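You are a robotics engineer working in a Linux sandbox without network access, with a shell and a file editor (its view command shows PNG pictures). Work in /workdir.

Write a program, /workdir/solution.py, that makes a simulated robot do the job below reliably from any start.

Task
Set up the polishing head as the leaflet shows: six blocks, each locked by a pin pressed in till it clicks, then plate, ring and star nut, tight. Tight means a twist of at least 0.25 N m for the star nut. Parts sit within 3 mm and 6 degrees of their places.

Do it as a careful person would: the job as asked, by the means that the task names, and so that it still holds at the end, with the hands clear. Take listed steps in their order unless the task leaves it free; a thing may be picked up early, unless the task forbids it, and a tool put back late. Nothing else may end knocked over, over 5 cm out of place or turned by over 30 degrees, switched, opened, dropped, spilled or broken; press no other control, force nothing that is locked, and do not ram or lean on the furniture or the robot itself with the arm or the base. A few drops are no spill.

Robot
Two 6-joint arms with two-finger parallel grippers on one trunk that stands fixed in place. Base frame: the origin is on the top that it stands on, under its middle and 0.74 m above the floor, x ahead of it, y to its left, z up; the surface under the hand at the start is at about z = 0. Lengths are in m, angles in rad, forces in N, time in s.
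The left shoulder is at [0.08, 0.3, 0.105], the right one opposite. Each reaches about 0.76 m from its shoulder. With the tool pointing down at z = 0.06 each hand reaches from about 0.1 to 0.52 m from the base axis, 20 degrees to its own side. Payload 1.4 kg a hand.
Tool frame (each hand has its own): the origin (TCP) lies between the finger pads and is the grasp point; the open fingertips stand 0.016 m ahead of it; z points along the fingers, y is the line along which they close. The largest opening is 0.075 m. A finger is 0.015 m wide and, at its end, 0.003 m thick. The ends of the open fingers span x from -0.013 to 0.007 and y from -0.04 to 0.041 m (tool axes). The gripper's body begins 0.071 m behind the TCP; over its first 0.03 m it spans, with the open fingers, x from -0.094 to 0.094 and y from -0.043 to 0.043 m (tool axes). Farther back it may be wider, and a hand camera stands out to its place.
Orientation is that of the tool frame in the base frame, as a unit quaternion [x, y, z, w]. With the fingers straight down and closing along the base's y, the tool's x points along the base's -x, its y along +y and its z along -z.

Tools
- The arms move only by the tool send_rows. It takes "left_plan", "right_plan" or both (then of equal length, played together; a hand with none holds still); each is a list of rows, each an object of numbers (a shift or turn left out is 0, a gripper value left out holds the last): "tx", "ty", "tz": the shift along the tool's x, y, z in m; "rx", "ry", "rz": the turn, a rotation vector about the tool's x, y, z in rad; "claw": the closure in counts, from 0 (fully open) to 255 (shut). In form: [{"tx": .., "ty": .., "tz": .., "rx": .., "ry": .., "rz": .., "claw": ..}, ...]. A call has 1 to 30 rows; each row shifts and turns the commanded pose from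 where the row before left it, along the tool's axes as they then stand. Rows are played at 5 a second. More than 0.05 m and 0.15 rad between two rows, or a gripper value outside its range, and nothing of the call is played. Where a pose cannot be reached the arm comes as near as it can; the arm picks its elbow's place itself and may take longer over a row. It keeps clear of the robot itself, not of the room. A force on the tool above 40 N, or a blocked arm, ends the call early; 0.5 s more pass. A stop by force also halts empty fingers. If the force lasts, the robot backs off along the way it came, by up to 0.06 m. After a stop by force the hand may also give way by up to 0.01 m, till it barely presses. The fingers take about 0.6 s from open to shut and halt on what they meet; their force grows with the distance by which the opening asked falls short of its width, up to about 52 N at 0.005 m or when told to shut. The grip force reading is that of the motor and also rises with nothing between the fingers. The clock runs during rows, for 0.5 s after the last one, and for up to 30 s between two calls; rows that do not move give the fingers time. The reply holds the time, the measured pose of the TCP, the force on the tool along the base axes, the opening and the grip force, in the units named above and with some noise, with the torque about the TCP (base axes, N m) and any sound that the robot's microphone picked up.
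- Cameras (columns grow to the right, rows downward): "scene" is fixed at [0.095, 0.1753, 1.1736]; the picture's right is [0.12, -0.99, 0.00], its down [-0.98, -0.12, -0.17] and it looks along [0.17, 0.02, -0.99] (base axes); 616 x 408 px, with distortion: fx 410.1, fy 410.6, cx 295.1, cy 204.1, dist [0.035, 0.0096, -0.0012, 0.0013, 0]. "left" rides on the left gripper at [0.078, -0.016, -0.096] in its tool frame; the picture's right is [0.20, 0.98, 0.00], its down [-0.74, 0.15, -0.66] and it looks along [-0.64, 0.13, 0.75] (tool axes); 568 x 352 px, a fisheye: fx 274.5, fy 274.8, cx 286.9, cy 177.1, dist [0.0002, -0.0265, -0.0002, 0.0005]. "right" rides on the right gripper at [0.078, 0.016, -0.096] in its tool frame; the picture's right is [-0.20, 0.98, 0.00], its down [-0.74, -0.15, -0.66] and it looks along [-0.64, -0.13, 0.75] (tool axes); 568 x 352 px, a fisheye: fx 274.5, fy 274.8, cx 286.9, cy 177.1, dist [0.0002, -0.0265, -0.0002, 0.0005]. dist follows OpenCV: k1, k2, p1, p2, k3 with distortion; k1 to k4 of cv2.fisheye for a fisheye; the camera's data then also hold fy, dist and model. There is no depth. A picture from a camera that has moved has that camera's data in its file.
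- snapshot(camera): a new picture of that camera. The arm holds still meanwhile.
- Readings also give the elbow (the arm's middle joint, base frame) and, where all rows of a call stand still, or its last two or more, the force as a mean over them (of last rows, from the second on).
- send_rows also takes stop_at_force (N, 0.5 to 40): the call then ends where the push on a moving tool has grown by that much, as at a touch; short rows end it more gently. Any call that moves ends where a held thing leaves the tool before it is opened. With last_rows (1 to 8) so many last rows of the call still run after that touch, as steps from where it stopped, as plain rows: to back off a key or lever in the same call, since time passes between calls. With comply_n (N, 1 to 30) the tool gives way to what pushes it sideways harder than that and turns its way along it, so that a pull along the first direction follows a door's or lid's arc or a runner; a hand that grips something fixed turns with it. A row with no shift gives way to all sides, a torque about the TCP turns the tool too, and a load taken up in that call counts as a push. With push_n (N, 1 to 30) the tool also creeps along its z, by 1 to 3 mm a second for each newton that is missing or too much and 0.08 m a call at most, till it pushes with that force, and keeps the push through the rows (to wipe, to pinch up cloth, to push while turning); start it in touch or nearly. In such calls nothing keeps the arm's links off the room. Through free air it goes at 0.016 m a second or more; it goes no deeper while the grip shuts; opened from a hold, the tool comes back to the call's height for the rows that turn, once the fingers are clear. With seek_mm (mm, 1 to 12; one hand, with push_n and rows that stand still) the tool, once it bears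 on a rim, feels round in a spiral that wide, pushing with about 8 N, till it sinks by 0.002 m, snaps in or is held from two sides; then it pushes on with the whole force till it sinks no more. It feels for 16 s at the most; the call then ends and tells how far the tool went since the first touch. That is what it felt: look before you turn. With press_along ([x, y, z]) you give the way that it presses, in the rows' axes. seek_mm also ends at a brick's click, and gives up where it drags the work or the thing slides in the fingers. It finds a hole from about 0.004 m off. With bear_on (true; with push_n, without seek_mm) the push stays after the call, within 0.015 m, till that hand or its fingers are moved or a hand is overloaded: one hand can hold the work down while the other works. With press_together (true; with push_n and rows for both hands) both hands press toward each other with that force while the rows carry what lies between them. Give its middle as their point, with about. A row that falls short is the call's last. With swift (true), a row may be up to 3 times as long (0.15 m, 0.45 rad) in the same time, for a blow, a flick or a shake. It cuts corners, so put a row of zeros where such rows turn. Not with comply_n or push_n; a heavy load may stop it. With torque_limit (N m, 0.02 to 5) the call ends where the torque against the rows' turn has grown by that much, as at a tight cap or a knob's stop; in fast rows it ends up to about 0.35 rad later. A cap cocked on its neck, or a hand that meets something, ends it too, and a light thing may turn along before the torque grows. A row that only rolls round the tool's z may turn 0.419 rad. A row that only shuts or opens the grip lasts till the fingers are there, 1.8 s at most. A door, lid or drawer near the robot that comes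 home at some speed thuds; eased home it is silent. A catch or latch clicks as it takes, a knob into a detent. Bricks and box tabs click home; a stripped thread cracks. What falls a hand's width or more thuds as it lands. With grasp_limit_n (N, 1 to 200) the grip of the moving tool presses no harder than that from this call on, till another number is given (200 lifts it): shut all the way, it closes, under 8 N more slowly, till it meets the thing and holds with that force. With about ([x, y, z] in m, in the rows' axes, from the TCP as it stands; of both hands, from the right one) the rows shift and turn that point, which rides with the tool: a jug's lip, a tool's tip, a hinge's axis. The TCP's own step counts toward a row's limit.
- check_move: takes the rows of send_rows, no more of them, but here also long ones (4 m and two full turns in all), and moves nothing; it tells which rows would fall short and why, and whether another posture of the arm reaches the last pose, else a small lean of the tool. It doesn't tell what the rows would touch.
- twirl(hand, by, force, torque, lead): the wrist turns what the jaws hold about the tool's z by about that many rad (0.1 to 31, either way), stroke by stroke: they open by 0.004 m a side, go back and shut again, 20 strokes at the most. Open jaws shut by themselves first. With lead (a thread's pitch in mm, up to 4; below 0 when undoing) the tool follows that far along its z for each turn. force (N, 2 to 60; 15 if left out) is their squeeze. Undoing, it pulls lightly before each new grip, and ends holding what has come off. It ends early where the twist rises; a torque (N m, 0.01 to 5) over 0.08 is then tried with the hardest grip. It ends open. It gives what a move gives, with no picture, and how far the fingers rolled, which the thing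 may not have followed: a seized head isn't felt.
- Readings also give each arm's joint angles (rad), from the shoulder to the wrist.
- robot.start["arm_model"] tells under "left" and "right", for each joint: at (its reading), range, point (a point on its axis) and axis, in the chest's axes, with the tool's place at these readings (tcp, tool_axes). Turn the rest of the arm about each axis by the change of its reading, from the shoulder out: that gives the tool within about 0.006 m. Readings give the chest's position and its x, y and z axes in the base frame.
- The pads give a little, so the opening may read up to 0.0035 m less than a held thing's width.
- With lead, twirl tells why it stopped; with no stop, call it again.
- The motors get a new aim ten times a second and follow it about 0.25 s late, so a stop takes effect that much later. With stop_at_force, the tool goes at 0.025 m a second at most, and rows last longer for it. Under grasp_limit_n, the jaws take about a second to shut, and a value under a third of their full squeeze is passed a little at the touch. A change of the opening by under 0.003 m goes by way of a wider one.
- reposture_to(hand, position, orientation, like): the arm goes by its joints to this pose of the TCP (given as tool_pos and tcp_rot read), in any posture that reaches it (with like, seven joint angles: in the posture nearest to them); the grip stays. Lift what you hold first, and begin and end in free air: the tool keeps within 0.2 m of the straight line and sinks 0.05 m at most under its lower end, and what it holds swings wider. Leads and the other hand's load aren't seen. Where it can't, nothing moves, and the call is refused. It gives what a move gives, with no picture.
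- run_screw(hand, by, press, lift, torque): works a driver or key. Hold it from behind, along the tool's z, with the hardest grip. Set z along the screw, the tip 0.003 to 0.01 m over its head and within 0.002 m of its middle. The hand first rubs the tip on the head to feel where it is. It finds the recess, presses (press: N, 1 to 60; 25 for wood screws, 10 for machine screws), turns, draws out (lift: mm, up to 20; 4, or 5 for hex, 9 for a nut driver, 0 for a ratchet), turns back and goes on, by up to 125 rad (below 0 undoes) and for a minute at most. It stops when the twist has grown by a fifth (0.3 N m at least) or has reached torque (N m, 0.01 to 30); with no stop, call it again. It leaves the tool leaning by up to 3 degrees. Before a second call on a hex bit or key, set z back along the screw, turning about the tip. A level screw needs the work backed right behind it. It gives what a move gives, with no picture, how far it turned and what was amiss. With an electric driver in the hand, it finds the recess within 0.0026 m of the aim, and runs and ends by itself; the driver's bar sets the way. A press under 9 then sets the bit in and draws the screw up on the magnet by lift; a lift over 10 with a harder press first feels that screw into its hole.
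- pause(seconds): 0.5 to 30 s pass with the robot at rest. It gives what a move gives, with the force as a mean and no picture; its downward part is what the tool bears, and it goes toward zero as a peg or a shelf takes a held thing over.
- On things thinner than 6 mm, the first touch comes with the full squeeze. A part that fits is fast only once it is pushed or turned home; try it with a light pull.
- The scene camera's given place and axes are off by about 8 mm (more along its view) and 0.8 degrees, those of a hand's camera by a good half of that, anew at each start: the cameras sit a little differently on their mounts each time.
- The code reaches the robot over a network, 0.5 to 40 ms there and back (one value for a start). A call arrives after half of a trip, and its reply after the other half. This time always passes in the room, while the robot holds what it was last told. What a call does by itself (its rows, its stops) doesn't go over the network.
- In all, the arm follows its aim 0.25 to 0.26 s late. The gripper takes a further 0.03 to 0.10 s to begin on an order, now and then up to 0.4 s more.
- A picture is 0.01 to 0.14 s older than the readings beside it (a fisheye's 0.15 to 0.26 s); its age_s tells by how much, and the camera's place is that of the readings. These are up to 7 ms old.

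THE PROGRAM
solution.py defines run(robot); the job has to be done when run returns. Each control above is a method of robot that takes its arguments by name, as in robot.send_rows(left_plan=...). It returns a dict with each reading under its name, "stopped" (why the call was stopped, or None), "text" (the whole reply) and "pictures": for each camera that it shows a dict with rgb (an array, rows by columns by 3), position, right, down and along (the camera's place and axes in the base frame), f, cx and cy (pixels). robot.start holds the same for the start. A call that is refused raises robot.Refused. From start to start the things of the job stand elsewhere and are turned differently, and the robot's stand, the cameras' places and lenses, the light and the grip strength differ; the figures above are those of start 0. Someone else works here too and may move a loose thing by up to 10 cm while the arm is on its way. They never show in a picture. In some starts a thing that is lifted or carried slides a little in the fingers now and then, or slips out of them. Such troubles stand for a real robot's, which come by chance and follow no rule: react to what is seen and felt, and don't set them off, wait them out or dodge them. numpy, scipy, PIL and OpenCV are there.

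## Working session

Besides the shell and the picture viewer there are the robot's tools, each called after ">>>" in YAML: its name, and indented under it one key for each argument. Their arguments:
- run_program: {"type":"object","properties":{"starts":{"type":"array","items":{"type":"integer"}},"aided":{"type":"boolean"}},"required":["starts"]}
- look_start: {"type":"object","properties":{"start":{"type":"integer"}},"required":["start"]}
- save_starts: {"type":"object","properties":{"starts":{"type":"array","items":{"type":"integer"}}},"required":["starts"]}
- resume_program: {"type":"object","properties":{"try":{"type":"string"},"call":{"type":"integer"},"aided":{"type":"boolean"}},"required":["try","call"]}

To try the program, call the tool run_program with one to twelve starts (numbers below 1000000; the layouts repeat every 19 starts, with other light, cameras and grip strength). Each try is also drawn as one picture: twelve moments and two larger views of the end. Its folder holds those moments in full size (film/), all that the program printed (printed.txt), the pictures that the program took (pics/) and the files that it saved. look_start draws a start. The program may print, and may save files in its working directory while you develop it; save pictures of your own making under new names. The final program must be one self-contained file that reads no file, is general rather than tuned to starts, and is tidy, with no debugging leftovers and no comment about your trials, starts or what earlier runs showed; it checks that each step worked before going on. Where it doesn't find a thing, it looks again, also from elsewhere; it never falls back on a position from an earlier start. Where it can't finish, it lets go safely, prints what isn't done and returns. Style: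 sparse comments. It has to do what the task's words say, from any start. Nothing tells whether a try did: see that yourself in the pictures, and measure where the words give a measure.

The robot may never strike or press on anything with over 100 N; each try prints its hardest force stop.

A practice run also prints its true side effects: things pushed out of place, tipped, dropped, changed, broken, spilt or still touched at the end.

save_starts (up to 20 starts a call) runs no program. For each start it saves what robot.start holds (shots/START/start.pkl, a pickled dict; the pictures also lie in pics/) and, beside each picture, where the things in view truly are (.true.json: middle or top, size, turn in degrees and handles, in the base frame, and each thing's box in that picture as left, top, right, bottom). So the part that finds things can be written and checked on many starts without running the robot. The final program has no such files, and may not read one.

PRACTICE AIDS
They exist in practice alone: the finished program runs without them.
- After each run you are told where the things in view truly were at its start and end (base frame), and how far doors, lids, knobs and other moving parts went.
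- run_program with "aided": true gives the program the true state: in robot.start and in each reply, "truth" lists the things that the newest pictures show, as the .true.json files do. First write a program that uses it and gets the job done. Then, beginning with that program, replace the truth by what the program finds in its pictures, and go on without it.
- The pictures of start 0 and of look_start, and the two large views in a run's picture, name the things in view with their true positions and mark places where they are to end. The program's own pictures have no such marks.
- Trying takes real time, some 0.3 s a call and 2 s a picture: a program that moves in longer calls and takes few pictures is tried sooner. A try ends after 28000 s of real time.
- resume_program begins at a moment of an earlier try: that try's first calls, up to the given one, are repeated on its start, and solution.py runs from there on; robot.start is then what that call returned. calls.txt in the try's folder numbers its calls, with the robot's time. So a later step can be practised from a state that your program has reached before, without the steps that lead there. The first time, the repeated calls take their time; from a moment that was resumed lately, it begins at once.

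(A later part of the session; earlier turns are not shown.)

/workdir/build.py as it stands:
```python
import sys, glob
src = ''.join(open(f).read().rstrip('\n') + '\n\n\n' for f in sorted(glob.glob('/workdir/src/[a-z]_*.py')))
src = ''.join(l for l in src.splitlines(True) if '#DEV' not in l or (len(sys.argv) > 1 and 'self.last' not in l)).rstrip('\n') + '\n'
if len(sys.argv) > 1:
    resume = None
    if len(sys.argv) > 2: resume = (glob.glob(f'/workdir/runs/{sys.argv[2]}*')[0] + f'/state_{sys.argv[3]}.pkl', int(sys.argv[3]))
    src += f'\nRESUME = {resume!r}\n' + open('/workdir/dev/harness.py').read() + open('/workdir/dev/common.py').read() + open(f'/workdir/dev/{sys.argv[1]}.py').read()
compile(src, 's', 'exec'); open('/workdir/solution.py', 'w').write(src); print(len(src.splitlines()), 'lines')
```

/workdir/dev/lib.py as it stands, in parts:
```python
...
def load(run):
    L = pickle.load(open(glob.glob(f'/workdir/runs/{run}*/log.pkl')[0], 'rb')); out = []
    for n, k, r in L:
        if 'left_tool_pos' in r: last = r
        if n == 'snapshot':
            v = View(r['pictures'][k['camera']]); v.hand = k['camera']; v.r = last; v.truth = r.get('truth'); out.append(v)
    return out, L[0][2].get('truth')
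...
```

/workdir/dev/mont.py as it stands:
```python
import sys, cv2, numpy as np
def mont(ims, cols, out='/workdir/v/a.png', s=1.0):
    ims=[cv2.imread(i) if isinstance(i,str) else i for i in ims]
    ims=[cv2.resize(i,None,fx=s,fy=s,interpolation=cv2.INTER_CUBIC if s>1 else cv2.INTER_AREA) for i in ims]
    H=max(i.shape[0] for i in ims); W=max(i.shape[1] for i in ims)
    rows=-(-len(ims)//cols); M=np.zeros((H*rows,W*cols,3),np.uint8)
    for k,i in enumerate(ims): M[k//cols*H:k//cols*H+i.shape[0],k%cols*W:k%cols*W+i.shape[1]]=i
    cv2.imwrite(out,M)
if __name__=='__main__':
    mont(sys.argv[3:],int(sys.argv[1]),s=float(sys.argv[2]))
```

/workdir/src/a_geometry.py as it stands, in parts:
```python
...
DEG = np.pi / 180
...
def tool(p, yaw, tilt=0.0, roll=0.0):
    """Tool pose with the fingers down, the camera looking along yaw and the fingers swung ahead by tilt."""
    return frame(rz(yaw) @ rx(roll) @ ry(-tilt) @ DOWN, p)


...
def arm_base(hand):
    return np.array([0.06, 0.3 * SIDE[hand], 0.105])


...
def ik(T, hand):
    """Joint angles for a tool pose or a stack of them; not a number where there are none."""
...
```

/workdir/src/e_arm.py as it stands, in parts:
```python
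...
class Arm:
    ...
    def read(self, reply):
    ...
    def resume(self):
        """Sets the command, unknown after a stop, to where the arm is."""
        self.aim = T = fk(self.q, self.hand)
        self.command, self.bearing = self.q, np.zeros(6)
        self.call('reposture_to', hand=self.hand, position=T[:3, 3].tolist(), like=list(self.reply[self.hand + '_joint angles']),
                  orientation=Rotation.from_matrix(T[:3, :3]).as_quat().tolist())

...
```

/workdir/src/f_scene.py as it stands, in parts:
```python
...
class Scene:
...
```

```bash
cd /workdir; cat src/i_job.py src/j_fit.py dev/harness.py dev/common.py dev/x5.py dev/x12.py dev/x13.py dev/lib.py dev/ed.py
```

```text
# ---------------------------------------------------------------- the job

PARK = np.array([0.3, -0.25, 1.95, 1.2, 0.0, 0.0])
GRIP_TOLERANCE = spread(1.2, 1.5, 2, 2)
IN_HAND = spread(1.5, 1, 3, 3)


def mirrored(q, hand):
    return q * [SIDE[hand], 1, 1, 1, SIDE[hand], SIDE[hand]]


class Hands:
    """Carrying, taking and letting go."""

    def __init__(self, scene):
        self.scene, self.planner, self.busy = scene, Planner(scene), set(scene.arms.values())

    def rise(self, arm):
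        """Joint path from where the arm is up to the height at which it travels."""
        lowest = apply(arm.pose, arm.outline())[:, 2].min()
        for upright_for in (0.02, 0.008, -1.0):
            way = ladder(arm, arm.pose, TRAVEL_HEIGHT - lowest, upright_for) if lowest < TRAVEL_HEIGHT - 0.01 else [None]
            if way:
                return [arm.joints_for(T) for T in way[1:]]
        return list(np.linspace(arm.q, np.r_[arm.q[0], arm.q[1] - 0.3, arm.q[2:]], 8)[1:])

    def go(self, arm, goal):
        path = self.rise(arm)
        path += path[-1:] + self.planner.route(arm, path[-1] if path else arm.q, goal)
        arm.follow(path, check=True)

    def park(self, arm):
        if arm in self.busy:
            self.go(arm, mirrored(PARK, arm.hand))
            self.busy.discard(arm)

    def travel(self, arm, T):
        for other in self.scene.arms.values():
            if other is not arm:
                self.park(other)
        self.busy.add(arm)
        self.go(arm, arm.joints_for(T))

    def descend(self, arm, way, height):
        """Follows a way down to that height over its lower end. A halt on the way shows how far the arm sags there."""
        for stop in way[0][2, 3] + height + np.array([0.02, 0.0]):
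            k = next((k for k, T in enumerate(way) if T[2, 3] > stop + MM), len(way) - 1)
            goal = between(way[k - 1], way[k], min(1.0, (stop - way[k - 1][2, 3]) / (way[k][2, 3] - way[k - 1][2, 3])))
            poses = [T for T in way[:k - 1:-1] if T[2, 3] < arm.pose[2, 3] + 5 * MM] + [goal]
            arm.follow(arm.line(poses[0], 0.015) + [arm.joints_for(T) for T in poses[1:]], check=True)

    def outlook(self, arm, way, point):
        """A pose at or beside the top of a way from which the camera has a point well in view."""
        def cost(T):
            x, y, z = apply(inv(T @ arm.camera.T), point)
            return max(0.0, abs(np.arctan2(y, z)) - 24 * DEG) * 30 + 20 * apart(T, way[-1]) + (0 if reachable(arm, T) else np.inf)
        back = unit(way[-1][:3, 0] * [1, 1, 0])
        return min((shift(*distance * back) @ way[-1] for distance in np.arange(6) * 0.02), key=cost)

    def sight(self, arm, thing):
        fit = self.scene.look(arm).get(thing)
        if not (fit and fit.good):
            raise Trouble(f'the {thing.kind} is not where it was')

    def take(self, arm, thing, grip):
        stance = self.planner.taking(arm, thing, grip)
        arm.claw(stance.width)
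        self.travel(arm, self.outlook(arm, stance.way, thing.pose[:3, 3]))
        for height in (0.028, 0.0):
            self.sight(arm, thing)
            stance = self.planner.taking(arm, thing, grip, near=stance.T)
            if stance is None:
                raise Trouble(f'no room to grip the {thing.kind}')
            if abs(arm.width - stance.width) > 5 * MM:
                arm.claw(stance.width)
            if height:
                self.descend(arm, stance.way, height)
        arm.settle(shift(0, 0, 0.025) @ stance.T, spread(1.5, 5, 2, 2), PAD)
        arm.glide(stance.T, 0.007)
        arm.settle(stance.T, GRIP_TOLERANCE, PAD)
        print('   grip miss', vec(arm.miss(stance.T, PAD)), 'gap', round(stance.gap / MM, 1))  #DEV
        arm.claw(0)
        print('   width', arm.width, 'miss', vec(arm.miss(stance.T, PAD)))  #DEV
        if not -4.5 * MM < arm.width - grip.width < 3 * MM:
            arm.claw(stance.width)
            raise Trouble(f'the {thing.kind} was not gripped as planned')
        thing.attach(arm)
        thing.loosen(IN_HAND)
        arm.held = thing

    def bring(self, arm, place):
        """Carries the held thing to the start of its way into a place; returns its end pose on the head and the heading."""
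        thing, stance = arm.held, None
        for arrived in (False, True):
            stance = self.planner.fitting(arm, thing, place, inv(thing.T), arm.width, stance and stance.T)
            if stance is None:
                raise Trouble(f'the {thing.kind} cannot be fitted as it is held')
            if not arrived:
                self.travel(arm, stance.way[-1])
                self.sight(arm, thing)
        self.descend(arm, stance.way, 0.0)
        return inv(self.scene.head.pose) @ stance.pose, stance.heading

    def let_go(self, arm, parent=None):
        thing, arm.held = arm.held, None
        arm.follow([arm.links], np.zeros(6), 0)
        thing.attach(parent)
        thing.loosen(spread(0.7, 0.7, 1.5, 1))
        arm.claw(arm.width + 0.009)
class Fitting:
    """One try at getting the held thing into its place."""

    def __init__(self, hands, arm, place):
        self.hands, self.scene, self.arm, self.thing = hands, hands.scene, arm, arm.held
        self.seat, self.heading = hands.bring(arm, place)

    def aim(self, step):
        """The tool pose that puts the thing at this step from its seat."""
        return self.scene.head.pose @ self.seat @ step @ inv(self.thing.T)

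    def off(self, point=np.zeros(3)):
        """Where a point of the thing is, from where it belongs, in the seat's axes."""
        return apply(inv(self.scene.head.pose @ self.seat) @ self.thing.pose, point) - point

    def push(self, force, point=np.zeros(3)):
        return self.arm.bear((self.scene.head.pose @ self.seat)[:3, :3] @ force, apply(self.thing.T, point))

    def rel(self, tag):  #DEV
        turn = upright([0, 0, 0], self.heading * (self.thing.kind != 'block'))  #DEV
        base = shift(0, 0, mouth(self.thing.kind) * (self.thing.kind != 'block'))  #DEV
        print('    ', tag, self.arm.robot.t, vec(untwist(inv(self.scene.head.pose @ self.seat @ base @ turn) @ self.thing.pose @ turn)))  #DEV

    def seat_block(self):
        """Sets the block's narrow end down between the rails, slides it to the hub and lays it flat."""
        arm, inward = self.arm, np.array([-1.0, 0.0, 0.0])
        self.scene.look(arm)
        self.rel('seen')  #DEV
        arm.settle(self.aim(toe_down(22, 13, 14)), spread(1, 2, 1.15, 1), apply(self.thing.T, TOE))
        arm.glide(self.aim(toe_down(22, 2.5, 14)), 0.004, np.zeros(6), 1)
        self.rel('down')  #DEV
        if self.off(TOE)[2] > 5.5 * MM:
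            return False
        arm.glide(self.aim(toe_down(0, 2.5, 12)), 0.005, self.push(inward, TOE), 0)
        arm.glide(self.aim(toe_down(-0.7, 0.5, 6)), 0.003, self.push(inward, TOE), 0)
        arm.glide(self.aim(toe_down(-0.7, 0, 0)), 0.003, self.push(inward / 2, TOE) + self.push(-4 * UP))
        self.scene.look(arm)
        self.rel('flat')  #DEV
        return abs(self.off(TOE)[2]) < 3.5 * MM

    def enter(self, aside):
        """Slides a leaning round part over the mouth of its place till it catches, then sets it upright."""
        arm, kind, foot = self.arm, self.thing.kind, self.thing.T[:3, 3]
        step, along = functools.partial(at_mouth, kind, self.heading), rz(self.heading)[:, 0]
        self.scene.look(arm)
        self.rel('hover')  #DEV
        arm.glide(self.aim(step(-3, aside, 6)), 0.007)
        self.scene.look(arm)
        self.rel('seen')  #DEV
        arm.settle(self.aim(step(-3, aside, 4)), spread(0.8, 2, 2, 6), foot, 3)
        self.rel('settled')  #DEV
        arm.glide(self.aim(step(-3, aside, 0)), 0.002, self.push(-3 * UP), 1)
        self.rel('down')  #DEV
        arm.glide(self.aim(step(2, aside, -0.5)), 0.002, self.push(1.5 * along - 3 * UP), 1)
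        self.rel('slid')  #DEV
        arm.glide(self.aim(step(0, 0, -3, 0)), 0.006, self.push(0.5 * along - 3 * UP))
        self.rel('upright')  #DEV
        self.scene.look(arm)
        self.rel('seen')  #DEV
        off = self.off()
        return np.hypot(*off[:2]) < 3.5 * MM and off[2] < mouth(kind) - 1.5 * MM

    def lower(self):
        self.arm.glide(self.aim(np.eye(4)), 0.005, self.push(-3 * UP))
        self.scene.look(self.arm)
        self.rel('lowered')  #DEV
        return self.off()[2] < 2.5 * MM
# ================================================================ development harness (not part of the final program)
import pickle, os, io, sys, traceback
np.set_printoptions(precision=2, suppress=True, linewidth=170)
class Logged:
    def __init__(s, robot, n=0):
        s._r = robot; s.start = robot.start; s.Refused = robot.Refused; s.n = n; s.log = [('start', {}, robot.start)]; s.t = robot.start.get('t', 0); s.truth = robot.start.get('truth'); s.wait = 0
    def __getattr__(s, name):
        def f(**kw):
            s.n += 1; t0 = time.time()
            try: r = getattr(s._r, name)(**kw)
            except s.Refused as e:
                s.log.append((name, kw, {'refused': str(e)})); print('REFUSED', name, e); raise
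            s.wait += time.time() - t0
            q = dict(r); q['pictures'] = {c: {**p, 'rgb': cv2.imencode('.png', np.asarray(p['rgb']))[1]} for c, p in (r.get('pictures') or {}).items()}
            s.log.append((name, kw, q)); s.t = r.get('t', s.t)
            if r.get('truth'): s.truth = r['truth']
            extra = [l for l in r['text'].split('\n') if not l.startswith(('left_', 'right_', 'chest', 't:', 'left joints allow', 'right joints allow', 'every row', 'truth'))]
            if extra and name not in ('snapshot', 'check_move'): print(f'  [{s.n}] {name}:', ' | '.join(extra)[:400])
            return r
        return f
class P_(pickle.Pickler):
    def persistent_id(s, o):
        if isinstance(o, Logged): return 'robot'
        if isinstance(o, type) and globals().get(o.__name__) is o and o.__name__ not in ('SimpleNamespace', 'Rotation', 'ConvexHull'): return 'c:' + o.__name__
def checkpoint(robot, state, tag=''):
    with open(f'state_{robot.n}.pkl', 'wb') as f: P_(f).dump(state)
    print(f'CHECKPOINT {robot.n} {tag} t={robot.t}')
def restore(robot, path):
    class U(pickle.Unpickler):
        def persistent_load(s, k): return robot if k == 'robot' else globals()[k[2:]]
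    out = U(open(path, 'rb')).load(); hs = out[0] if isinstance(out, tuple) else out
    for a in hs.scene.arms.values():
        if not hasattr(a, 'aim'): a.aim = fk(a.command, a.hand)
        if not hasattr(a, 'drag'): a.drag = np.zeros((2, 6))
    return out
NAMES = {'polishing head': 'head', 'abrasive block': 'block', 'lock pin': 'pin', 'clamp plate': 'plate', 'water ring': 'ring', 'star nut': 'nut'}
def true_things(truth):
    return [(NAMES[t['name']], upright([*t['centre'][:2], t['foot_top_z'][0] + (DISC_TOP if t['name'] == 'polishing head' else 0)], t['yaw'] * DEG), t) for t in truth if t['name'] in NAMES]
def vec(x): return np.r_[x[:3] / MM, x[3:] / DEG].round(1)
def sketch(view, fits, name):
    s = 2; im = cv2.resize((255 * (view.rgb[..., ::-1] / 255) ** .8).astype(np.uint8), None, fx=s, fy=s, interpolation=cv2.INTER_CUBIC)
    for f in fits:
        if not hasattr(f, 'samples'): continue
        good = np.zeros(len(f.found), bool); good[np.flatnonzero(f.found)[abs(f.r) < .9]] = True
        for u, g in zip(view.project(apply(f.T, f.samples.X)), good): cv2.circle(im, tuple(((u + .5) * s - .5).round().astype(int).tolist()), 1, ((0, 255, 0) if f.good else (0, 255, 255)) if g else (255, 0, 255), -1)
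    cv2.imwrite(name, im, [cv2.IMWRITE_JPEG_QUALITY, 88])
_look = Scene.look
def look_(self, arm, view=None, *a, **k):
    view = view or self.picture(arm.hand); t0 = time.process_time()
    fits = _look(self, arm, view, *a, **k); sketch(view, fits.values(), f'fit_{self.robot.n:04d}.jpg')
    print(f'  [{self.robot.n}] look {arm.hand} {time.process_time() - t0:.1f}s', ' '.join(f"{t.kind[:2]}{self.things.index(t)}:{f.share:.2f}/{f.strain:.0f}{'' if f.good else '!'}" for t, f in fits.items() if f.seen > 10))
    return fits
Scene.look = look_
def run(robot):
    robot = Logged(robot, RESUME[1] if RESUME else 0); t0 = time.time()
    try: main(robot)
    except Exception: print(traceback.format_exc())
    finally:
        pickle.dump(robot.log, open('log.pkl', 'wb')); print(f'END calls {robot.n} sim {robot.t} real {time.time() - t0:.0f} waiting {robot.wait:.0f}')
def retruth(hs):
    sc = hs.scene
    for kind in ('block', 'pin', 'plate', 'ring', 'nut'):
        mine = [t for t in sc.things if t.kind == kind and t.parent is None]
        for k, T, _ in true_things(sc.robot.truth):
            if k == kind and mine and T[2, 3] < .02:
                t = min(mine, key=lambda t: apart(t.pose, T))
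                if apart(t.pose, T) > .015: print('MOVED', kind, t.pose[:2, 3], T[:2, 3]); t.put(T, ON_TABLE[kind])
def fetch(hs, kind):
    sc = hs.scene
    for i in range(3):
        t0 = time.process_time(); m = hs.planner.next_move(kind)
        if m is None: return
        print('MOVE', sc.things.index(m.thing), m.thing.pose[:2, 3], m.arm.hand, m.place, 'tilt', lean_of(m.grip.T @ frame(DOWN, [0, 0, 0])) / DEG, m.grip.width, f'{time.process_time() - t0:.1f}s')
        try: hs.take(m.arm, m.thing, m.grip); checkpoint(sc.robot, (hs, m)); return m
        except Trouble as e: print('TROUBLE', e); hs.park(m.arm); sc.picture('scene'); retruth(hs)
def seat_block(hs, arm, place):
    sc, t = hs.scene, arm.held
    slot = hs.bring(arm, place, 0.004)
    def at(*a): return sc.head.pose @ slot @ toe_down(*a) @ inv(t.T)
    def toe(): return untwist(inv(sc.head.pose @ slot @ shift(*TOE)) @ t.pose @ shift(*TOE))
    def rel(tag): print('  ', tag, arm.robot.t, vec(toe()), 'lag', (arm.command - arm.q) / DEG, 'F', arm.force)
    for attempt in range(4):
        sc.look(arm); rel('seen')
        p = apply(t.T, TOE); out = (sc.head.pose @ slot)[:3, 0]
        arm.settle(at(22, 13, 14), np.array([1, 1, 2, 20, 20, 17]) * MM, p); rel('settled')
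        arm.glide(at(22, 2.5, 14), .004); rel('down')
        if toe()[2] > 5.5 * MM:
            arm.glide(at(22, 15, 14), .005); continue
        arm.glide(at(0, 2.5, 12), .005, arm.bear(-1.0 * out, p)); rel('in')
        arm.glide(at(-.7, .5, 6), .003, arm.bear(-1.0 * out, p)); rel('half')
        arm.glide(at(-.7, 0, 0), .003, arm.bear(-.5 * out, p) + arm.bear(-4 * UP, t.T[:3, 3])); rel('flat')
        sc.look(arm); rel('seen')
        if abs(toe()[2]) < 3.5 * MM: break
        arm.glide(shift(0, 0, .015) @ arm.pose, .005); arm.glide(at(22, 15, 14), .005)
    hs.let_go(arm, sc.head)
    arm.play(arm.led(hs.rise(arm)[:4] * 1)); sc.look(arm); print('  left', vec(untwist(inv(slot) @ t.T)))
def main(robot):
    sc = Scene(robot); hs = Hands(sc); pl = hs.planner; L = sc.arms['left']; R = sc.arms['right']
    for kind, T, t in true_things(robot.truth): sc.add(kind, T)
    print([t.kind for t in sc.things])
    for a in (L, R): a.resume()
    H = sc.head.pose[:3, 3]
    for a in (R, L):
        d = H - arm_base(a.hand); y0 = np.arctan2(d[1], d[0]); r = min(np.linalg.norm(d[:2]) - .04, .36)
        for dy, z, tilt in ((0, .2, .2), (.7, .16, .2), (-.7, .16, .1)):
            T = tool([*(arm_base(a.hand)[:2] + r * unit(d[:2])), z], y0 + dy, tilt)
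            hs.travel(a, T); sc.look(a)
        print(a.errors[:6] / DEG, a.errors[6:10] * 100)
    checkpoint(robot, hs)
    while True:
        t0 = time.process_time(); m = pl.next_move('block')
        if m is None: break
        print('MOVE', sc.things.index(m.thing), m.thing.pose[:2, 3], m.arm.hand, m.place, 'tilt', lean_of(m.grip.T @ frame(DOWN, [0, 0, 0])) / DEG, m.grip.width, f'{time.process_time() - t0:.1f}s')
        hs.take(m.arm, m.thing, m.grip); checkpoint(robot, (hs, m))
        seat_block(hs, m.arm, places('block')[m.place]); m.thing.place = m.place; checkpoint(robot, hs)
def main(robot):
    hs, m = restore(robot, RESUME[0]); sc = hs.scene
    for kind in ('plate', 'ring'):
        m = m or fetch(hs, kind); arm = m.arm
        for aside in (0, 0, 1.5, -1.5):
            f = Fitting(hs, arm, 0)
            if f.enter(aside) and f.lower(): break
        hs.let_go(arm, sc.head); m.thing.place = 0; m = None
        arm.follow(hs.rise(arm)[:3]); sc.look(arm); f.rel('left'); checkpoint(robot, hs)
def main(robot):
    sc = Scene(robot); L, R = sc.arms['left'], sc.arms['right']; rng = np.random.default_rng(1); out = []
    for a in (L, R): a.resume()
    def go(qs, n, tag):
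        plans = {}; q0 = {a.hand: a.q for a in (L, R)}
        for a, q in zip((L, R), qs):
            path = list(np.linspace(a.command, q, n + 1)[1:]) + [q] * 3; plans[a.hand + '_plan'] = a.rows(path); a.command = q
        m = max(map(len, plans.values()))
        for k in plans: plans[k] += [{}] * (m - len(plans[k]))
        r = robot.send_rows(**plans)
        for a in (L, R): a.read(r); out.append((a.hand, tag, n, q0[a.hand], a.q, a.command))
    for r, z, tilt in ((.18, .2, 0), (.26, .18, 0), (.34, .17, .1), (.41, .17, .25), (.47, .17, .45), (.52, .17, .6)):
        mid = [ik(tool(arm_base(a.hand) * [1, 1, 0] + [r * np.cos(p), r * np.sin(p), z], p, tilt), a.hand) for a, p in ((L, .6), (R, .05))]
        go(mid, 10, -1)
        for k in range(5):
            s = rng.choice([-1, 1], 6) * np.array([2.5, 2.5, 3, 3, 3, 3]) * DEG
            if k < 2: s[1:4] = np.array([2.5, -4, 3] if k else [2.5, 3, -3]) * DEG
            n = (3, 3, 3, 8, 1)[k]
            go([q + s for q in mid], n, r); go([q - s for q in mid], n, r)
    pickle.dump(out, open('band.pkl', 'wb'))
import glob, pickle, os, sys
for _f in sorted(glob.glob('/workdir/src/[a-z]_*.py')): exec(compile(open(_f).read(), _f, 'exec'))
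from mont import mont
np.set_printoptions(precision=3, suppress=True, linewidth=170)
def reading(r, h): return frame(Rotation.from_quat(r[h + '_tcp_rot']).as_matrix(), r[h + '_tool_pos'])
def load(run):
    L = pickle.load(open(glob.glob(f'/workdir/runs/{run}*/log.pkl')[0], 'rb')); out = []
    for n, k, r in L:
        if 'left_tool_pos' in r: last = r
        if n == 'snapshot':
            v = View(r['pictures'][k['camera']]); v.hand = k['camera']; v.r = last; v.truth = r.get('truth'); out.append(v)
    return out, L[0][2].get('truth')
def draw(v, fits, s=2.0, crop=None, gamma=1.0):
    im = cv2.resize((255 * (v.rgb[..., ::-1] / 255) ** gamma).astype(np.uint8), None, fx=s, fy=s, interpolation=cv2.INTER_CUBIC)
    U = []
    for f in fits:
        if not hasattr(f, 'samples'): continue
        good = np.zeros(len(f.found), bool); good[np.flatnonzero(f.found)[abs(f.r) < .9]] = True
        uv = v.project(apply(f.T, f.samples.X)); U.append(uv)
        for u, g in zip(uv, good): cv2.circle(im, tuple(((u + .5) * s - .5).round().astype(int).tolist()), 1, (0, 255, 0) if g else (255, 0, 255), -1)
    if crop and U:
        c = (np.vstack(U).mean(0) * s).astype(int); im = cv2.copyMakeBorder(im, crop, crop, crop, crop, 0)[c[1] + crop // 2:c[1] + crop // 2 + crop, c[0] + crop // 2:c[0] + crop // 2 + crop]
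    return im
def bundle(make, g, free, obs, rounds=3, reach=(3, 2), verbose=True):
    """obs: list of [view, T, spread, scene, arg]; make(g, arg) -> pieces"""
    for rnd in range(rounds):
        A = np.eye(len(free)) * 1e-2; b = np.zeros(len(free)); cache = {}; R = []
        for o in obs:
            v, T, spread, scene, arg = o[:5]
            if arg not in cache: cache[arg] = (make(g, arg), [make({**g, k: g[k] + 0.01}, arg) for k in free])
            P, Ps = cache[arg]
            if len(o) == 5: o.append(T)
            f = fit_pose(v, P, o[5], spread, scene, reach, start=T); o[1] = f.T; o[6:] = [f]
            if f.count < 15: continue
            idx = [P.index(p) for p in f.samples.shown]
            def pts(Q): return np.vstack([Q[k].points[P[k].last[0]] * P[k].last[2][:, None] + Q[k].points[P[k].last[1]] * (1 - P[k].last[2][:, None]) for k in idx])[f.samples.index][f.found]
            X = pts(P); Y = apply(f.T, X); gain = v.f[0] / np.linalg.norm(Y, axis=1); r = (f.planes * Y).sum(1) * gain; loc = f.planes @ f.T[:3, :3]
            J = np.c_[loc, np.cross(X, loc)] * gain[:, None]; Jg = np.stack([((pts(Q) - X) * loc).sum(1) * gain / .01 for Q in Ps], 1)
            sc = max(.45, reach[-1] / 3.5); w = .25 / sc ** 2 / (1 + (r / sc) ** 2) ** 1.5; W = np.diag(np.array(spread) ** -2.)
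            Hi = np.linalg.inv(J.T @ (J * w[:, None]) + W); B = Jg.T @ (J * w[:, None])
            A += Jg.T @ (Jg * w[:, None]) - B @ Hi @ B.T; b += Jg.T @ (w * r) - B @ Hi @ (J.T @ (w * r) + W @ untwist(inv(o[5]) @ f.T)); R.append(r)
        x = np.clip(-np.linalg.solve(A, b) * 1.3, -1.5, 1.5)
        for k, d in zip(free, x): g[k] += d
    if verbose: print({k: round(float(v), 2) for k, v in g.items()}, 'med', np.median(abs(np.concatenate(R))).round(3), 'sd', np.sqrt(np.diag(np.linalg.inv(A))).round(2), 'share', np.round([o[6].share for o in obs], 2))
    return g
def turned(profile, n=40, at=(0, 0)):
    a = np.arange(n) * 2 * np.pi / n
    return np.vstack([np.c_[at[0] + r * np.cos(a), at[1] + r * np.sin(a), np.full(n, z)] for r, z in profile]) * MM
def vec(x): return np.r_[x[:3] / MM, x[3:] / DEG].round(2)
def scatter(x, y, c=None, title='', w=330, h=250):
    im = np.full((h, w, 3), 255, np.uint8); x, y = np.asarray(x, float), np.asarray(y, float); c = np.zeros(len(x)) if c is None else np.asarray(c, float)
    f = lambda v, n: (12 + (v - v.min()) / (np.ptp(v) + 1e-12) * (n - 24)).astype(int)
    col = cv2.applyColorMap(((c - c.min()) / (np.ptp(c) + 1e-12) * 255).astype(np.uint8)[None], cv2.COLORMAP_JET)[0]
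    for a, b, k in zip(f(x, w), h - f(y, h - 14), col): cv2.circle(im, (int(a), int(b)), 2, tuple(int(v * .85) for v in k), -1)
    if x.min() < 0 < x.max(): a = int(12 - x.min() / np.ptp(x) * (w - 24)); cv2.line(im, (a, 20), (a, h), (200, 200, 200))
    cv2.putText(im, f'{title} x {x.min():.2f}..{x.max():.2f} y {y.min():.2f}..{y.max():.2f}', (3, 12), 0, .4, (0, 0, 0)); cv2.rectangle(im, (0, 0), (w - 1, h - 1), (0, 0, 0)); return im
def sub(f, a, b):
    s = open(f).read(); assert s.count(a) == 1, (f, a, s.count(a)); open(f, 'w').write(s.replace(a, b))
def cut(f, a, b, new):
    s = open(f).read(); i = s.index(a); j = s.index(b, i) if b else len(s); open(f, 'w').write(s[:i] + new + s[j:])
```

```bash
cd /workdir/dev; cat k1.py | head -40; cat > k9.py <<'E'
from lib import *
rows=[]
for s in (0,1,3,4):
    B=pickle.load(open(f'/workdir/runs/022_start{s}/band.pkl','rb'))
    for hand in ('left','right'):
        print('start',s,hand)
        for r in (.18,.26,.34,.41,.47,.52):
            X=[(q0,q,c,n) for h,t,n,q0,q,c in B if h==hand and t==r]
            lag=np.array([c-q for q0,q,c,n in X])/DEG; d=np.array([np.sign(q-q0) for q0,q,c,n in X])
            ok=abs(lag).max(1)<5
            out=''
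            for j in range(6):
                lo=lag[ok&(d[:,j]<0),j]; hi=lag[ok&(d[:,j]>0),j]
                out+=f' [{np.median(lo):5.2f} {np.median(hi):5.2f}]'
            print(r,ok.sum(),out)
E
python3 k9.py
```

```text
from lib import *
import copy
class Rb: pass
RESUME=None; exec(open('harness.py').read())
def rawlog(run): return pickle.load(open(glob.glob(f'/workdir/runs/{run}*/log.pkl')[0], 'rb'))
def pic(r,c): p=dict(r['pictures'][c]); p['rgb']=cv2.imdecode(p['rgb'],1); return p
def qof(r,h):
    a,s=r[h+'_joint angles'],SIDE[h]; return np.array([-s*a[0],a[1],a[3],a[4],s*(a[5]-np.pi/2),s*a[6]])
if __name__=='__main__':
    hs=restore(None,'/workdir/runs/013_start0/state_24.pkl'); hs2=restore(None,'/workdir/runs/014_start0/state_274.pkl'); sc=hs.scene; L=sc.arms['left']
    log=rawlog('014'); cmd=fk(L.command,'left'); out=[]; n=24; held=False; moves=[]
    for name,kw,r in log[1:]:
        n+=1
        if name=='send_rows' and 'left_plan' in kw:
            path=[]
            for row in kw['left_plan']: cmd=cmd@twist(np.array([row.get(k,0) for k in ('tx','ty','tz','rx','ry','rz')])); path.append(ik(cmd,'left'))
            q0=L.q; L.read(r); L.command=ik(cmd,'left'); moves.append(dict(q0=q0,q=L.q,path=np.array(path),held=held,F=L.force))
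        if n==274: held=True
        if name=='snapshot':
            p=pic(r,'left'); v=View(p); cam=L.camera.pose; Z=inv(cam)@sc.head.pose
            others=[(pc,inv(cam)@t.pose) for t in sc.things if t.kind=='block' for pc in t.pieces]+placed(L.fingers.pieces,inv(L.camera.T))
            if held: others+=placed(SHAPES['block'],inv(L.camera.T)@hs2.scene.arms['left'].held.T)
            f=fit_pose(v,SHAPES['head'],Z,spread(8,8,2,2),others,(16,10,6,3,2,2))
            out.append(dict(n=n,q=L.q,cmd=L.command,Z=f.T,info=f.info,share=f.share,count=f.count,held=held,given=v.given,read=reading(L.reply,'left'),age=p.get('age_s'),mv=len(moves)-1))
    pickle.dump((out,moves,L.camera.T,sc.head.pose),open('k1.pkl','wb'))
    print(np.array([o['share'] for o in out]), [o['count'] for o in out])
    M=[inv(o['read'])@o['given'] for o in out]; D=np.array([vec(untwist(inv(M[0])@m)) for m in M]); print(D.std(0),abs(D).max(0)); print([o['age'] for o in out][:10])
start 0 left
0.18 0  [  nan   nan] [  nan   nan] [  nan   nan] [  nan   nan] [  nan   nan] [  nan   nan]
0.26 0  [  nan   nan] [  nan   nan] [  nan   nan] [  nan   nan] [  nan   nan] [  nan   nan]
0.34 0  [  nan   nan] [  nan   nan] [  nan   nan] [  nan   nan] [  nan   nan] [  nan   nan]
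0.41 0  [  nan   nan] [  nan   nan] [  nan   nan] [  nan   nan] [  nan   nan] [  nan   nan]
0.47 0  [  nan   nan] [  nan   nan] [  nan   nan] [  nan   nan] [  nan   nan] [  nan   nan]
0.52 0  [  nan   nan] [  nan   nan] [  nan   nan] [  nan   nan] [  nan   nan] [  nan   nan]
start 0 right
0.18 0  [  nan   nan] [  nan   nan] [  nan   nan] [  nan   nan] [  nan   nan] [  nan   nan]
0.26 0  [  nan   nan] [  nan   nan] [  nan   nan] [  nan   nan] [  nan   nan] [  nan   nan]
0.34 0  [  nan   nan] [  nan   nan] [  nan   nan] [  nan   nan] [  nan   nan] [  nan   nan]
0.41 0  [  nan   nan] [  nan   nan] [  nan   nan] [  nan   nan] [  nan   nan] [  nan   nan]
0.47 0  [  nan   nan] [  nan   nan] [  nan   nan] [  nan   nan] [  nan   nan] [  nan   nan]
0.52 0  [  nan   nan] [  nan   nan] [  nan   nan] [  nan   nan] [  nan   nan] [  nan   nan]
start 1 left
0.18 0  [  nan   nan] [  nan   nan] [  nan   nan] [  nan   nan] [  nan   nan] [  nan   nan]
0.26 0  [  nan   nan] [  nan   nan] [  nan   nan] [  nan   nan] [  nan   nan] [  nan   nan]
0.34 0  [  nan   nan] [  nan   nan] [  nan   nan] [  nan   nan] [  nan   nan] [  nan   nan]
0.41 0  [  nan   nan] [  nan   nan] [  nan   nan] [  nan   nan] [  nan   nan] [  nan   nan]
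0.47 0  [  nan   nan] [  nan   nan] [  nan   nan] [  nan   nan] [  nan   nan] [  nan   nan]
0.52 0  [  nan   nan] [  nan   nan] [  nan   nan] [  nan   nan] [  nan   nan] [  nan   nan]
start 1 right
0.18 0  [  nan   nan] [  nan   nan] [  nan   nan] [  nan   nan] [  nan   nan] [  nan   nan]
0.26 0  [  nan   nan] [  nan   nan] [  nan   nan] [  nan   nan] [  nan   nan] [  nan   nan]
0.34 0  [  nan   nan] [  nan   nan] [  nan   nan] [  nan   nan] [  nan   nan] [  nan   nan]
0.41 0  [  nan   nan] [  nan   nan] [  nan   nan] [  nan   nan] [  nan   nan] [  nan   nan]
0.47 0  [  nan   nan] [  nan   nan] [  nan   nan] [  nan   nan] [  nan   nan] [  nan   nan]
0.52 0  [  nan   nan] [  nan   nan] [  nan   nan] [  nan   nan] [  nan   nan] [  nan   nan]
start 3 left
0.18 0  [  nan   nan] [  nan   nan] [  nan   nan] [  nan   nan] [  nan   nan] [  nan   nan]
0.26 0  [  nan   nan] [  nan   nan] [  nan   nan] [  nan   nan] [  nan   nan] [  nan   nan]
0.34 0  [  nan   nan] [  nan   nan] [  nan   nan] [  nan   nan] [  nan   nan] [  nan   nan]
0.41 0  [  nan   nan] [  nan   nan] [  nan   nan] [  nan   nan] [  nan   nan] [  nan   nan]
0.47 0  [  nan   nan] [  nan   nan] [  nan   nan] [  nan   nan] [  nan   nan] [  nan   nan]
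0.52 0  [  nan   nan] [  nan   nan] [  nan   nan] [  nan   nan] [  nan   nan] [  nan   nan]
start 3 right
0.18 0  [  nan   nan] [  nan   nan] [  nan   nan] [  nan   nan] [  nan   nan] [  nan   nan]
0.26 0  [  nan   nan] [  nan   nan] [  nan   nan] [  nan   nan] [  nan   nan] [  nan   nan]
0.34 0  [  nan   nan] [  nan   nan] [  nan   nan] [  nan   nan] [  nan   nan] [  nan   nan]
0.41 0  [  nan   nan] [  nan   nan] [  nan   nan] [  nan   nan] [  nan   nan] [  nan   nan]
0.47 0  [  nan   nan] [  nan   nan] [  nan   nan] [  nan   nan] [  nan   nan] [  nan   nan]
0.52 0  [  nan   nan] [  nan   nan] [  nan   nan] [  nan   nan] [  nan   nan] [  nan   nan]
start 4 left
0.18 0  [  nan   nan] [  nan   nan] [  nan   nan] [  nan   nan] [  nan   nan] [  nan   nan]
0.26 0  [  nan   nan] [  nan   nan] [  nan   nan] [  nan   nan] [  nan   nan] [  nan   nan]
0.34 0  [  nan   nan] [  nan   nan] [  nan   nan] [  nan   nan] [  nan   nan] [  nan   nan]
0.41 0  [  nan   nan] [  nan   nan] [  nan   nan] [  nan   nan] [  nan   nan] [  nan   nan]
0.47 0  [  nan   nan] [  nan   nan] [  nan   nan] [  nan   nan] [  nan   nan] [  nan   nan]
0.52 0  [  nan   nan] [  nan   nan] [  nan   nan] [  nan   nan] [  nan   nan] [  nan   nan]
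start 4 right
0.18 0  [  nan   nan] [  nan   nan] [  nan   nan] [  nan   nan] [  nan   nan] [  nan   nan]
0.26 0  [  nan   nan] [  nan   nan] [  nan   nan] [  nan   nan] [  nan   nan] [  nan   nan]
0.34 0  [  nan   nan] [  nan   nan] [  nan   nan] [  nan   nan] [  nan   nan] [  nan   nan]
0.41 0  [  nan   nan] [  nan   nan] [  nan   nan] [  nan   nan] [  nan   nan] [  nan   nan]
0.47 0  [  nan   nan] [  nan   nan] [  nan   nan] [  nan   nan] [  nan   nan] [  nan   nan]
0.52 0  [  nan   nan] [  nan   nan] [  nan   nan] [  nan   nan] [  nan   nan] [  nan   nan]
numpy/_core/fromnumeric.py:3860: RuntimeWarning: Mean of empty slice.
  return _methods._mean(a, axis=axis, dtype=dtype,
numpy/_core/_methods.py:144: RuntimeWarning: invalid value encountered in scalar divide
  ret = ret.dtype.type(ret / rcount)
```

```bash
cd /workdir/dev; python3 - <<'E'
from lib import *
B=pickle.load(open(f'/workdir/runs/022_start0/band.pkl','rb'))
for h,t,n,q0,q,c in B:
    if h=='left': print(t,n,'q',(q/DEG).round(1),'lag',((c-q)/DEG).round(2),'d',np.sign(q-q0).astype(int))
E
grep -c "out of reach" /workdir/runs/022_start0/printed.txt; head -c 1500 /workdir/runs/022_start0/printed.txt
```

```text
-1 10 q [21.8  3.8 88.2 87.   0.   0.9] lag [ 12.61 -11.87   6.66   6.28  -0.01  -0.92] d [ 1 -1  1  1  1  1]
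0.18 3 q [20.4  5.5 90.  86.1 -2.5 -2.6] lag [ 11.48 -11.09   7.82   4.14  -0.49  -0.42] d [-1  1  1 -1 -1 -1]
0.18 3 q [21.9  3.3 90.  86.9 -0.6 -0.1] lag [ 14.99 -13.91   1.82   9.34   3.62   3.11] d [ 1 -1  0  1  1  1]
0.18 3 q [22.   3.4 90.  87.1 -0.4 -0.4] lag [14.88 -8.97  0.82  9.16  3.39 -2.6 ] d [ 1  1  0  1  1 -1]
0.18 3 q [18.3  0.4 96.1 81.7 -4.8  3.7] lag [ 13.6  -10.99   2.75   8.55   1.8   -0.72] d [-1 -1  1 -1 -1  1]
0.18 3 q [18.5  3.8 89.8 81.9 -0.2  3.8] lag [13.37 -9.37  2.05  8.38  3.22 -0.78] d [ 1  1 -1  1  1  1]
0.18 3 q [21.5  0.2 95.3 86.3 -5.3 -0.6] lag [ 15.39 -10.76   2.55   9.97   2.32  -2.43] d [ 1 -1  1  1 -1 -1]
0.18 8 q [18.4  0.2 95.3 86.5 -0.3  3.5] lag [ 13.49 -10.76   2.55   9.74   3.27  -0.5 ] d [-1  0  0  1  1  1]
0.18 8 q [21.8  3.4 90.7 82.3 -4.9 -0.2] lag [15.11 -8.97  1.14  7.98  1.92 -2.83] d [ 1  1 -1 -1 -1 -1]
0.18 1 q [22.1 -1.1 90.8 85.9 -5.2 -0.6] lag [14.76 -9.5   1.02 10.37  2.2  -2.43] d [ 1 -1  1  1 -1 -1]
0.18 1 q [18.   5.1 93.1 83.  -0.1  3.7] lag [ 13.89 -10.69   4.73   7.23   3.1   -0.72] d [-1  1  1 -1  1  1]
-1 10 q [19.9 18.8 76.4 83.3 -2.   2. ] lag [ 14.5  -10.6    6.86   5.26   1.99  -2.01] d [ 1  1 -1  1 -1 -1]
0.26 3 q [18.4 21.7 76.4 82.2 -5.2 -1.4] lag [ 13.49 -11.02   9.86   3.35   2.2   -1.62] d [-1  1  0 -1 -1 -1]
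0.26 3 q [22.3 17.3 75.2 85.2 -0.2  4.2] lag [ 14.59 -11.61   5.06   6.37   3.22  -1.18] d [ 1 -1 -1  1  1  1]
0.26 3 q [22.4 21.3 72.2 86.4 -5.2  4.2] lag [ 14.47 -10.62   7.04   5.17   2.2   -1.18] d [ 1  1 -1  1 -1  0]
0.26 3 q [18.7 18.5 79.  80.9 -0.3 -1.5] lag [ 13.2  -12.81   8.22   4.67   3.27  -1.51] d [-1 -1  1 -1  1 -1]
0.26 3 q [18.7 17.7 74.9 80.6 -5.1  3.4] lag [ 13.2  -12.01   5.35   4.96   2.09  -0.38] d [ 0 -1 -1 -1 -1  1]
0.26 3 q [22.1 21.7 76.7 87.1 -0.5 -1.4] lag [ 14.76 -11.02   9.52   4.48   3.5   -1.62] d [ 1  1  1  1  1 -1]
0.26 8 q [22.1 21.7 73.2 86.9 -5.   4.2] lag [ 14.76 -11.02   7.01   4.65   1.97  -1.18] d [ 0  0 -1 -1 -1  1]
0.26 8 q [18.7 18.2 78.3 81.  -0.3 -1.5] lag [ 13.2  -12.53   7.91   4.55   3.27  -1.51] d [-1 -1  1 -1  1 -1]
0.26 1 q [22.1 18.1 78.7 80.7 -5.1  4.3] lag [ 14.76 -12.41   7.51   4.9    2.09  -1.3 ] d [ 1 -1  1 -1 -1  1]
0.26 1 q [18.5 21.8 72.2 87.1 -0.3 -1.8] lag [ 13.37 -11.08   8.04   4.48   3.27  -1.22] d [-1  1 -1  1  1 -1]
-1 10 q [20.1 33.  56.5 84.4 -1.8  1.2] lag [ 14.27 -11.82  11.81   0.39   1.82  -1.2 ] d [ 1  1 -1 -1 -1  1]
0.34 3 q [18.2 36.6 56.2 82.6 -4.9  3.9] lag [ 13.66 -12.93  15.09  -0.83   1.92  -0.9 ] d [-1  1 -1 -1 -1  1]
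0.34 3 q [22.4 32.2 54.9 85.1 -0.1 -0.8] lag [ 14.47 -13.52  10.41   2.7    3.1   -2.2 ] d [ 1 -1 -1  1  1 -1]
0.34 3 q [18.6 36.8 50.2 87.3  0.   3.7] lag [ 13.26 -13.1   14.11   0.47   2.99  -0.72] d [-1  1 -1  1  1  1]
0.34 3 q [22.3 32.7 60.  80.4 -4.8 -0.7] lag [ 14.59 -14.03  12.31   1.4    1.8   -2.31] d [ 1 -1  1 -1 -1 -1]
0.34 3 q [18.6 32.7 59.9 84.8 -0.1 -1.6] lag [ 13.26 -14.03  11.42   2.99   3.1   -1.4 ] d [-1  0 -1  1  1 -1]
0.34 3 q [22.4 36.3 52.2 82.  -4.8  4.3] lag [ 14.47 -12.64  13.1   -0.2    1.8   -1.3 ] d [ 1  1 -1 -1 -1  1]
0.34 8 q [18.9 32.5 52.9 85.  -0.2  4.3] lag [ 12.97 -13.8   12.41   2.76   3.22  -1.3 ] d [-1 -1  1  1  1  0]
0.34 8 q [22.4 36.4 55.9 82.4 -5.3 -0.8] lag [ 14.47 -12.7   15.38  -0.6    2.32  -2.2 ] d [ 1  1  1 -1 -1 -1]
0.34 1 q [18.3 36.5 55.7 82.5 -5.4  3.4] lag [ 13.6  -12.81  15.61  -0.72   2.37  -0.38] d [-1  1 -1  1 -1  1]
0.34 1 q [22.8 32.3 53.6 86.  -0.2 -0.7] lag [ 14.07 -13.63  11.73   1.79   3.22  -2.31] d [ 1 -1 -1  1  1 -1]
-1 10 q [21.  47.2 31.8 86.  -1.7  1.1] lag [ 13.35 -16.58  22.49  -5.25   1.71  -1.09] d [-1  1 -1  0 -1  1]
0.41 3 q [22.4 50.9 31.4 84.9  0.2  4.7] lag [ 14.47 -17.74  25.89  -7.16   2.82  -1.7 ] d [ 1  1 -1 -1  1  1]
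0.41 3 q [18.6 45.6 29.9 86.5 -4.8 -0.8] lag [ 13.26 -17.47  21.38  -2.76   1.8   -2.2 ] d [-1 -1 -1  1 -1 -1]
0.41 3 q [18.6 45.9 29.6 86.9 -4.9 -0.2] lag [ 13.26 -12.76  20.67  -3.16   1.92   3.17] d [ 0  1 -1  1 -1  1]
0.41 3 q [23.2 40.8 41.6 79.  -0.5 -4.7] lag [ 13.67 -12.66  16.69  -1.26   3.5    1.7 ] d [ 1 -1  1 -1  1 -1]
0.41 3 q [23.  46.2 36.2 80.8  0.   0.3] lag [ 13.9  -13.05  21.08  -3.03   2.99   2.71] d [-1  1 -1  1  1  1]
0.41 3 q [19.1 40.7 34.7 84.  -5.1 -5.3] lag [ 12.8  -12.55  16.57  -0.24   2.09   2.33] d [-1 -1 -1  1 -1 -1]
0.41 8 q [19.1 40.7 34.8 79.5 -5.6 -0.1] lag [ 12.8  -12.55  16.51  -1.77   2.6    3.11] d [ 0  0  1 -1 -1  1]
0.41 8 q [22.7 46.  34.9 86.7 -0.1 -5. ] lag [ 14.19 -12.87  22.39  -2.94   3.1    1.98] d [ 1  1  1  1  1 -1]
0.41 1 q [22.7 46.  35.5 86.7 -4.8 -5. ] lag [ 14.19 -12.87  21.76  -2.94   1.8    1.98] d [ 0  0  1  0 -1  0]
0.41 1 q [18.8 40.6 35.2 79.4 -0.5  0. ] lag [ 13.08 -12.49  16.11  -1.66   3.5    3.  ] d [-1 -1 -1 -1  1  1]
-1 10 q [20.4 50.1 23.  77.6 -2.5 -1.1] lag [ 13.98 -16.46  28.54  -8.5    2.51   1.09] d [ 1  1 -1 -1 -1 -1]
0.47 3 q [22.6 53.1 24.5 74.6 -0.6  1. ] lag [ 14.3  -17.    30.    -8.52   3.62   2.03] d [ 1  1  1 -1  1  1]
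0.47 3 q [18.8 47.  25.2 75.7 -5.6 -4.5] lag [ 13.08 -15.87  23.31  -3.61   2.6    1.53] d [-1 -1  1  1 -1 -1]
0.47 3 q [18.7 52.8 18.6 79.1 -0.3 -4.5] lag [ 13.2  -16.71  28.9   -7.04   3.27   1.53] d [-1  1 -1  1  1  0]
0.47 3 q [22.9 46.  34.2 70.  -5.4  1.1] lag [ 13.96 -14.89  21.31  -3.93   2.37   1.91] d [ 1 -1  1 -1 -1  1]
0.47 3 q [18.8 45.  35.2 74.  -0.2  1.1] lag [ 13.08 -13.86  19.34  -1.94   3.22   1.91] d [-1 -1  1  1  1  0]
0.47 3 q [22.2 53.9 17.6 75.2 -4.3 -2.8] lag [ 14.7  -17.8   30.93  -9.09   1.29  -0.19] d [ 1  1 -1  1 -1 -1]
0.47 8 q [22.2 51.7 31.3 72.1 -4.8 -3. ] lag [ 14.7  -15.56  23.24  -6.     1.8   -0.02] d [ 0 -1  1 -1 -1 -1]
0.47 8 q [18.3 45.1 29.9 74.7  0.3  1.3] lag [ 13.6  -13.98  18.61  -2.63   2.7    1.68] d [-1 -1 -1  1  1  1]
0.47 1 q [18.2 48.6 32.6 71.5  0.2  1.3] lag [ 13.66 -12.47  21.92  -5.42   2.82   1.68] d [-1  1  1 -1 -1  0]
0.47 1 q [22.5 46.1 27.6 75.9 -4.6 -3.3] lag [ 14.36 -15.01  20.9   -3.84   1.57   0.32] d [ 1 -1 -1  1 -1 -1]
-1 10 q [20.3 55.7 15.  71.8 -2.7 -0.9] lag [ 14.09 -18.06  32.87 -11.68   2.68   0.92] d [-1  1 -1 -1  1  1]
0.52 3 q [22.  57.8 21.8 66.6 -4.7  2.1] lag [ 14.88 -17.68  29.11  -9.47   1.69   0.88] d [ 1  1  1 -1 -1  1]
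0.52 3 q [18.  53.1 16.4 71.1  0.3 -3.3] lag [ 13.89 -17.98  28.5   -7.99   2.7    0.32] d [-1 -1 -1  1  1 -1]
0.52 3 q [18.3 53.5 15.5 71.6  0.1 -3.2] lag [ 18.6  -13.39  28.36  -8.51  -3.13   6.21] d [ 1  1 -1  1 -1  1]
0.52 3 q [13.9 41.3 40.3 57.5  5.2 -8.9] lag [17.95 -6.18 11.6  -0.41 -2.23  5.88] d [-1 -1  1 -1  1 -1]
0.52 3 q [13.9 41.3 40.2 61.   5.7 -8.8] lag [17.95 -6.18 10.66  2.09 -2.68  5.82] d [ 0  0 -1  1  1  1]
0.52 3 q [18.4 51.1 19.  64.1 -0.3 -3.6] lag [ 18.49 -10.98  25.86  -7.    -2.73   6.61] d [ 1  1 -1  1 -1  1]
0.52 8 q [18.4 52.1 21.2 63.5  4.5 -3.3] lag [ 18.49 -11.95  23.68  -6.37  -1.48   6.32] d [ 0  1  1 -1  1  1]
0.52 8 q [14.1 41.4 39.7 62.2  0.7 -8.7] lag [17.78 -6.3  11.18  0.89 -3.7   5.71] d [-1 -1  1 -1 -1 -1]
0.52 1 q [13.7 40.2 36.8 56.3  4.6 -8.9] lag [18.18 -5.09  8.1   0.79 -1.6   5.88] d [-1 -1 -1 -1  1 -1]
0.52 1 q [19.1 47.  34.1 65.8  0.5 -3.3] lag [17.8  -6.85 16.79 -2.67 -3.53  6.32] d [ 1  1 -1  1 -1  1]
6
  [3] send_rows: left hand out of reach, approached as far as the arm can: row 7 (row 7: joint 4 at its end (1 is at the shoulder); short by 0.012 m and 0.035 rad) | right hand out of reach, approached as far as the arm can: row 7 (row 7: joint 4 at its end (1 is at the shoulder); short by 0.018 m and 0.0 rad)
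  [5] send_rows: left hand out of reach, approached as far as the arm can: row 2 (row 2: joint 4 at its end (1 is at the shoulder); short by 0.006 m and 0.017 rad)
  [6] send_rows: right hand out of reach, approached as far as the arm can: row 1 (row 1: joint 4 at its end (1 is at the shoulder); short by 0.004 m and 0.052 rad)
  [39] send_rows: right hand out of reach, approached as far as the arm can: row 1 (row 1: joint 4 at its end (1 is at the shoulder); short by 0.01 m and 0.052 rad)
  [53] send_rows: left hand out of reach, approached as far as the arm can: row 3 (row 3: the arm can't take that pose from this posture; short by 0.008 m and 0.017 rad)
  [61] send_rows: left hand out of reach, approached as far as the arm can: row 1 (row 1: the arm can't take that pose from this posture; short by 0.007 m and 0.035 rad)
END calls 68 sim 127.7 real 102 waiting 102
```

```bash
cd /workdir; cat > dev/x13.py <<'E'
def main(robot):
    sc = Scene(robot); L, R = sc.arms['left'], sc.arms['right']; rng = np.random.default_rng(1); out = []
    for a in (L, R): a.resume()
    def go(qs, n, tag):
        plans = {}; q0 = {a.hand: a.q for a in (L, R)}
        for a, q in zip((L, R), qs):
            path = list(np.linspace(a.command, q, n + 1)[1:]) + [q] * 3; plans[a.hand + '_plan'] = a.rows(path); a.command = q
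        m = max(map(len, plans.values()))
        for k in plans: plans[k] += [{}] * (m - len(plans[k]))
        r = robot.send_rows(**plans)
        for a in (L, R): a.read(r)
        for a in (L, R):
            if r['stopped'] or 'out of reach' in r['text']: a.resume()
            else: out.append((a.hand, tag, n, q0[a.hand], a.q, a.command))
    for r, z, tilt in ((.18, .15, 0.1), (.26, .15, 0.1), (.34, .15, .15), (.40, .15, .25), (.46, .15, .5), (.51, .15, .65)):
        mid = [ik(tool(arm_base(a.hand) * [1, 1, 0] + [r * np.cos(p), r * np.sin(p), z], p, tilt), a.hand) for a, p in ((L, .6), (R, .05))]
        print(mid[0] / DEG)
        go(mid, 10, -1)
        for k in range(5):
            s = rng.choice([-1, 1], 6) * np.array([2.5, 2.5, 3, 3, 3, 3]) * DEG
            if k < 2: s[1:4] = np.array([2.5, -4, 3] if k else [2.5, 3, -3]) * DEG
            n = (3, 3, 3, 8, 1)[k]
            go([q + s for q in mid], n, r); go([q - s for q in mid], n, r)
    pickle.dump(out, open('band.pkl', 'wb'))
E
python3 build.py x13; cd dev; python3 - <<'E'
from lib import *
for r, z, tilt in ((.18, .15, 0.1), (.26, .15, 0.1), (.34, .15, .15), (.40, .15, .25), (.46, .15, .5), (.51, .15, .65)):
    print(ik(tool(arm_base('left') * [1, 1, 0] + [r , 0, z], 0, tilt), 'left')/DEG)
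E
```

```text
1423 lines
[  0.    -15.402 111.451  78.221   0.     -0.   ]
[ 0.     1.91  96.275 76.086  0.    -0.   ]
[ 0.    17.213 78.141 76.051  0.    -0.   ]
[ 0.    26.15  65.803 73.723  0.    -0.   ]
[ 0.    25.649 69.245 56.458  0.    -0.   ]
[ 0.    29.403 66.88  46.475  0.    -0.   ]
```

```bash
cd /workdir; sed -i 's/(.46, .15, .5), (.51, .15, .65))/(.46, .15, .35), (.51, .15, .5), (.55, .15, .6))/' dev/x13.py; python3 build.py x13; cd dev; python3 - <<'E'
from lib import *
for r, z, tilt in ((.46, .15, .35), (.51, .15, .5), (.55, .15, .6)):
    print(ik(tool(arm_base('left') * [1, 1, 0] + [r , 0, z], 0, tilt), 'left')/DEG)
E
```

```text
1423 lines
[ 0.    36.74  49.926 73.28   0.    -0.   ]
[ 0.    41.123 44.625 65.604  0.    -0.   ]
[ 0.    47.694 35.071 62.858  0.    -0.   ]
```

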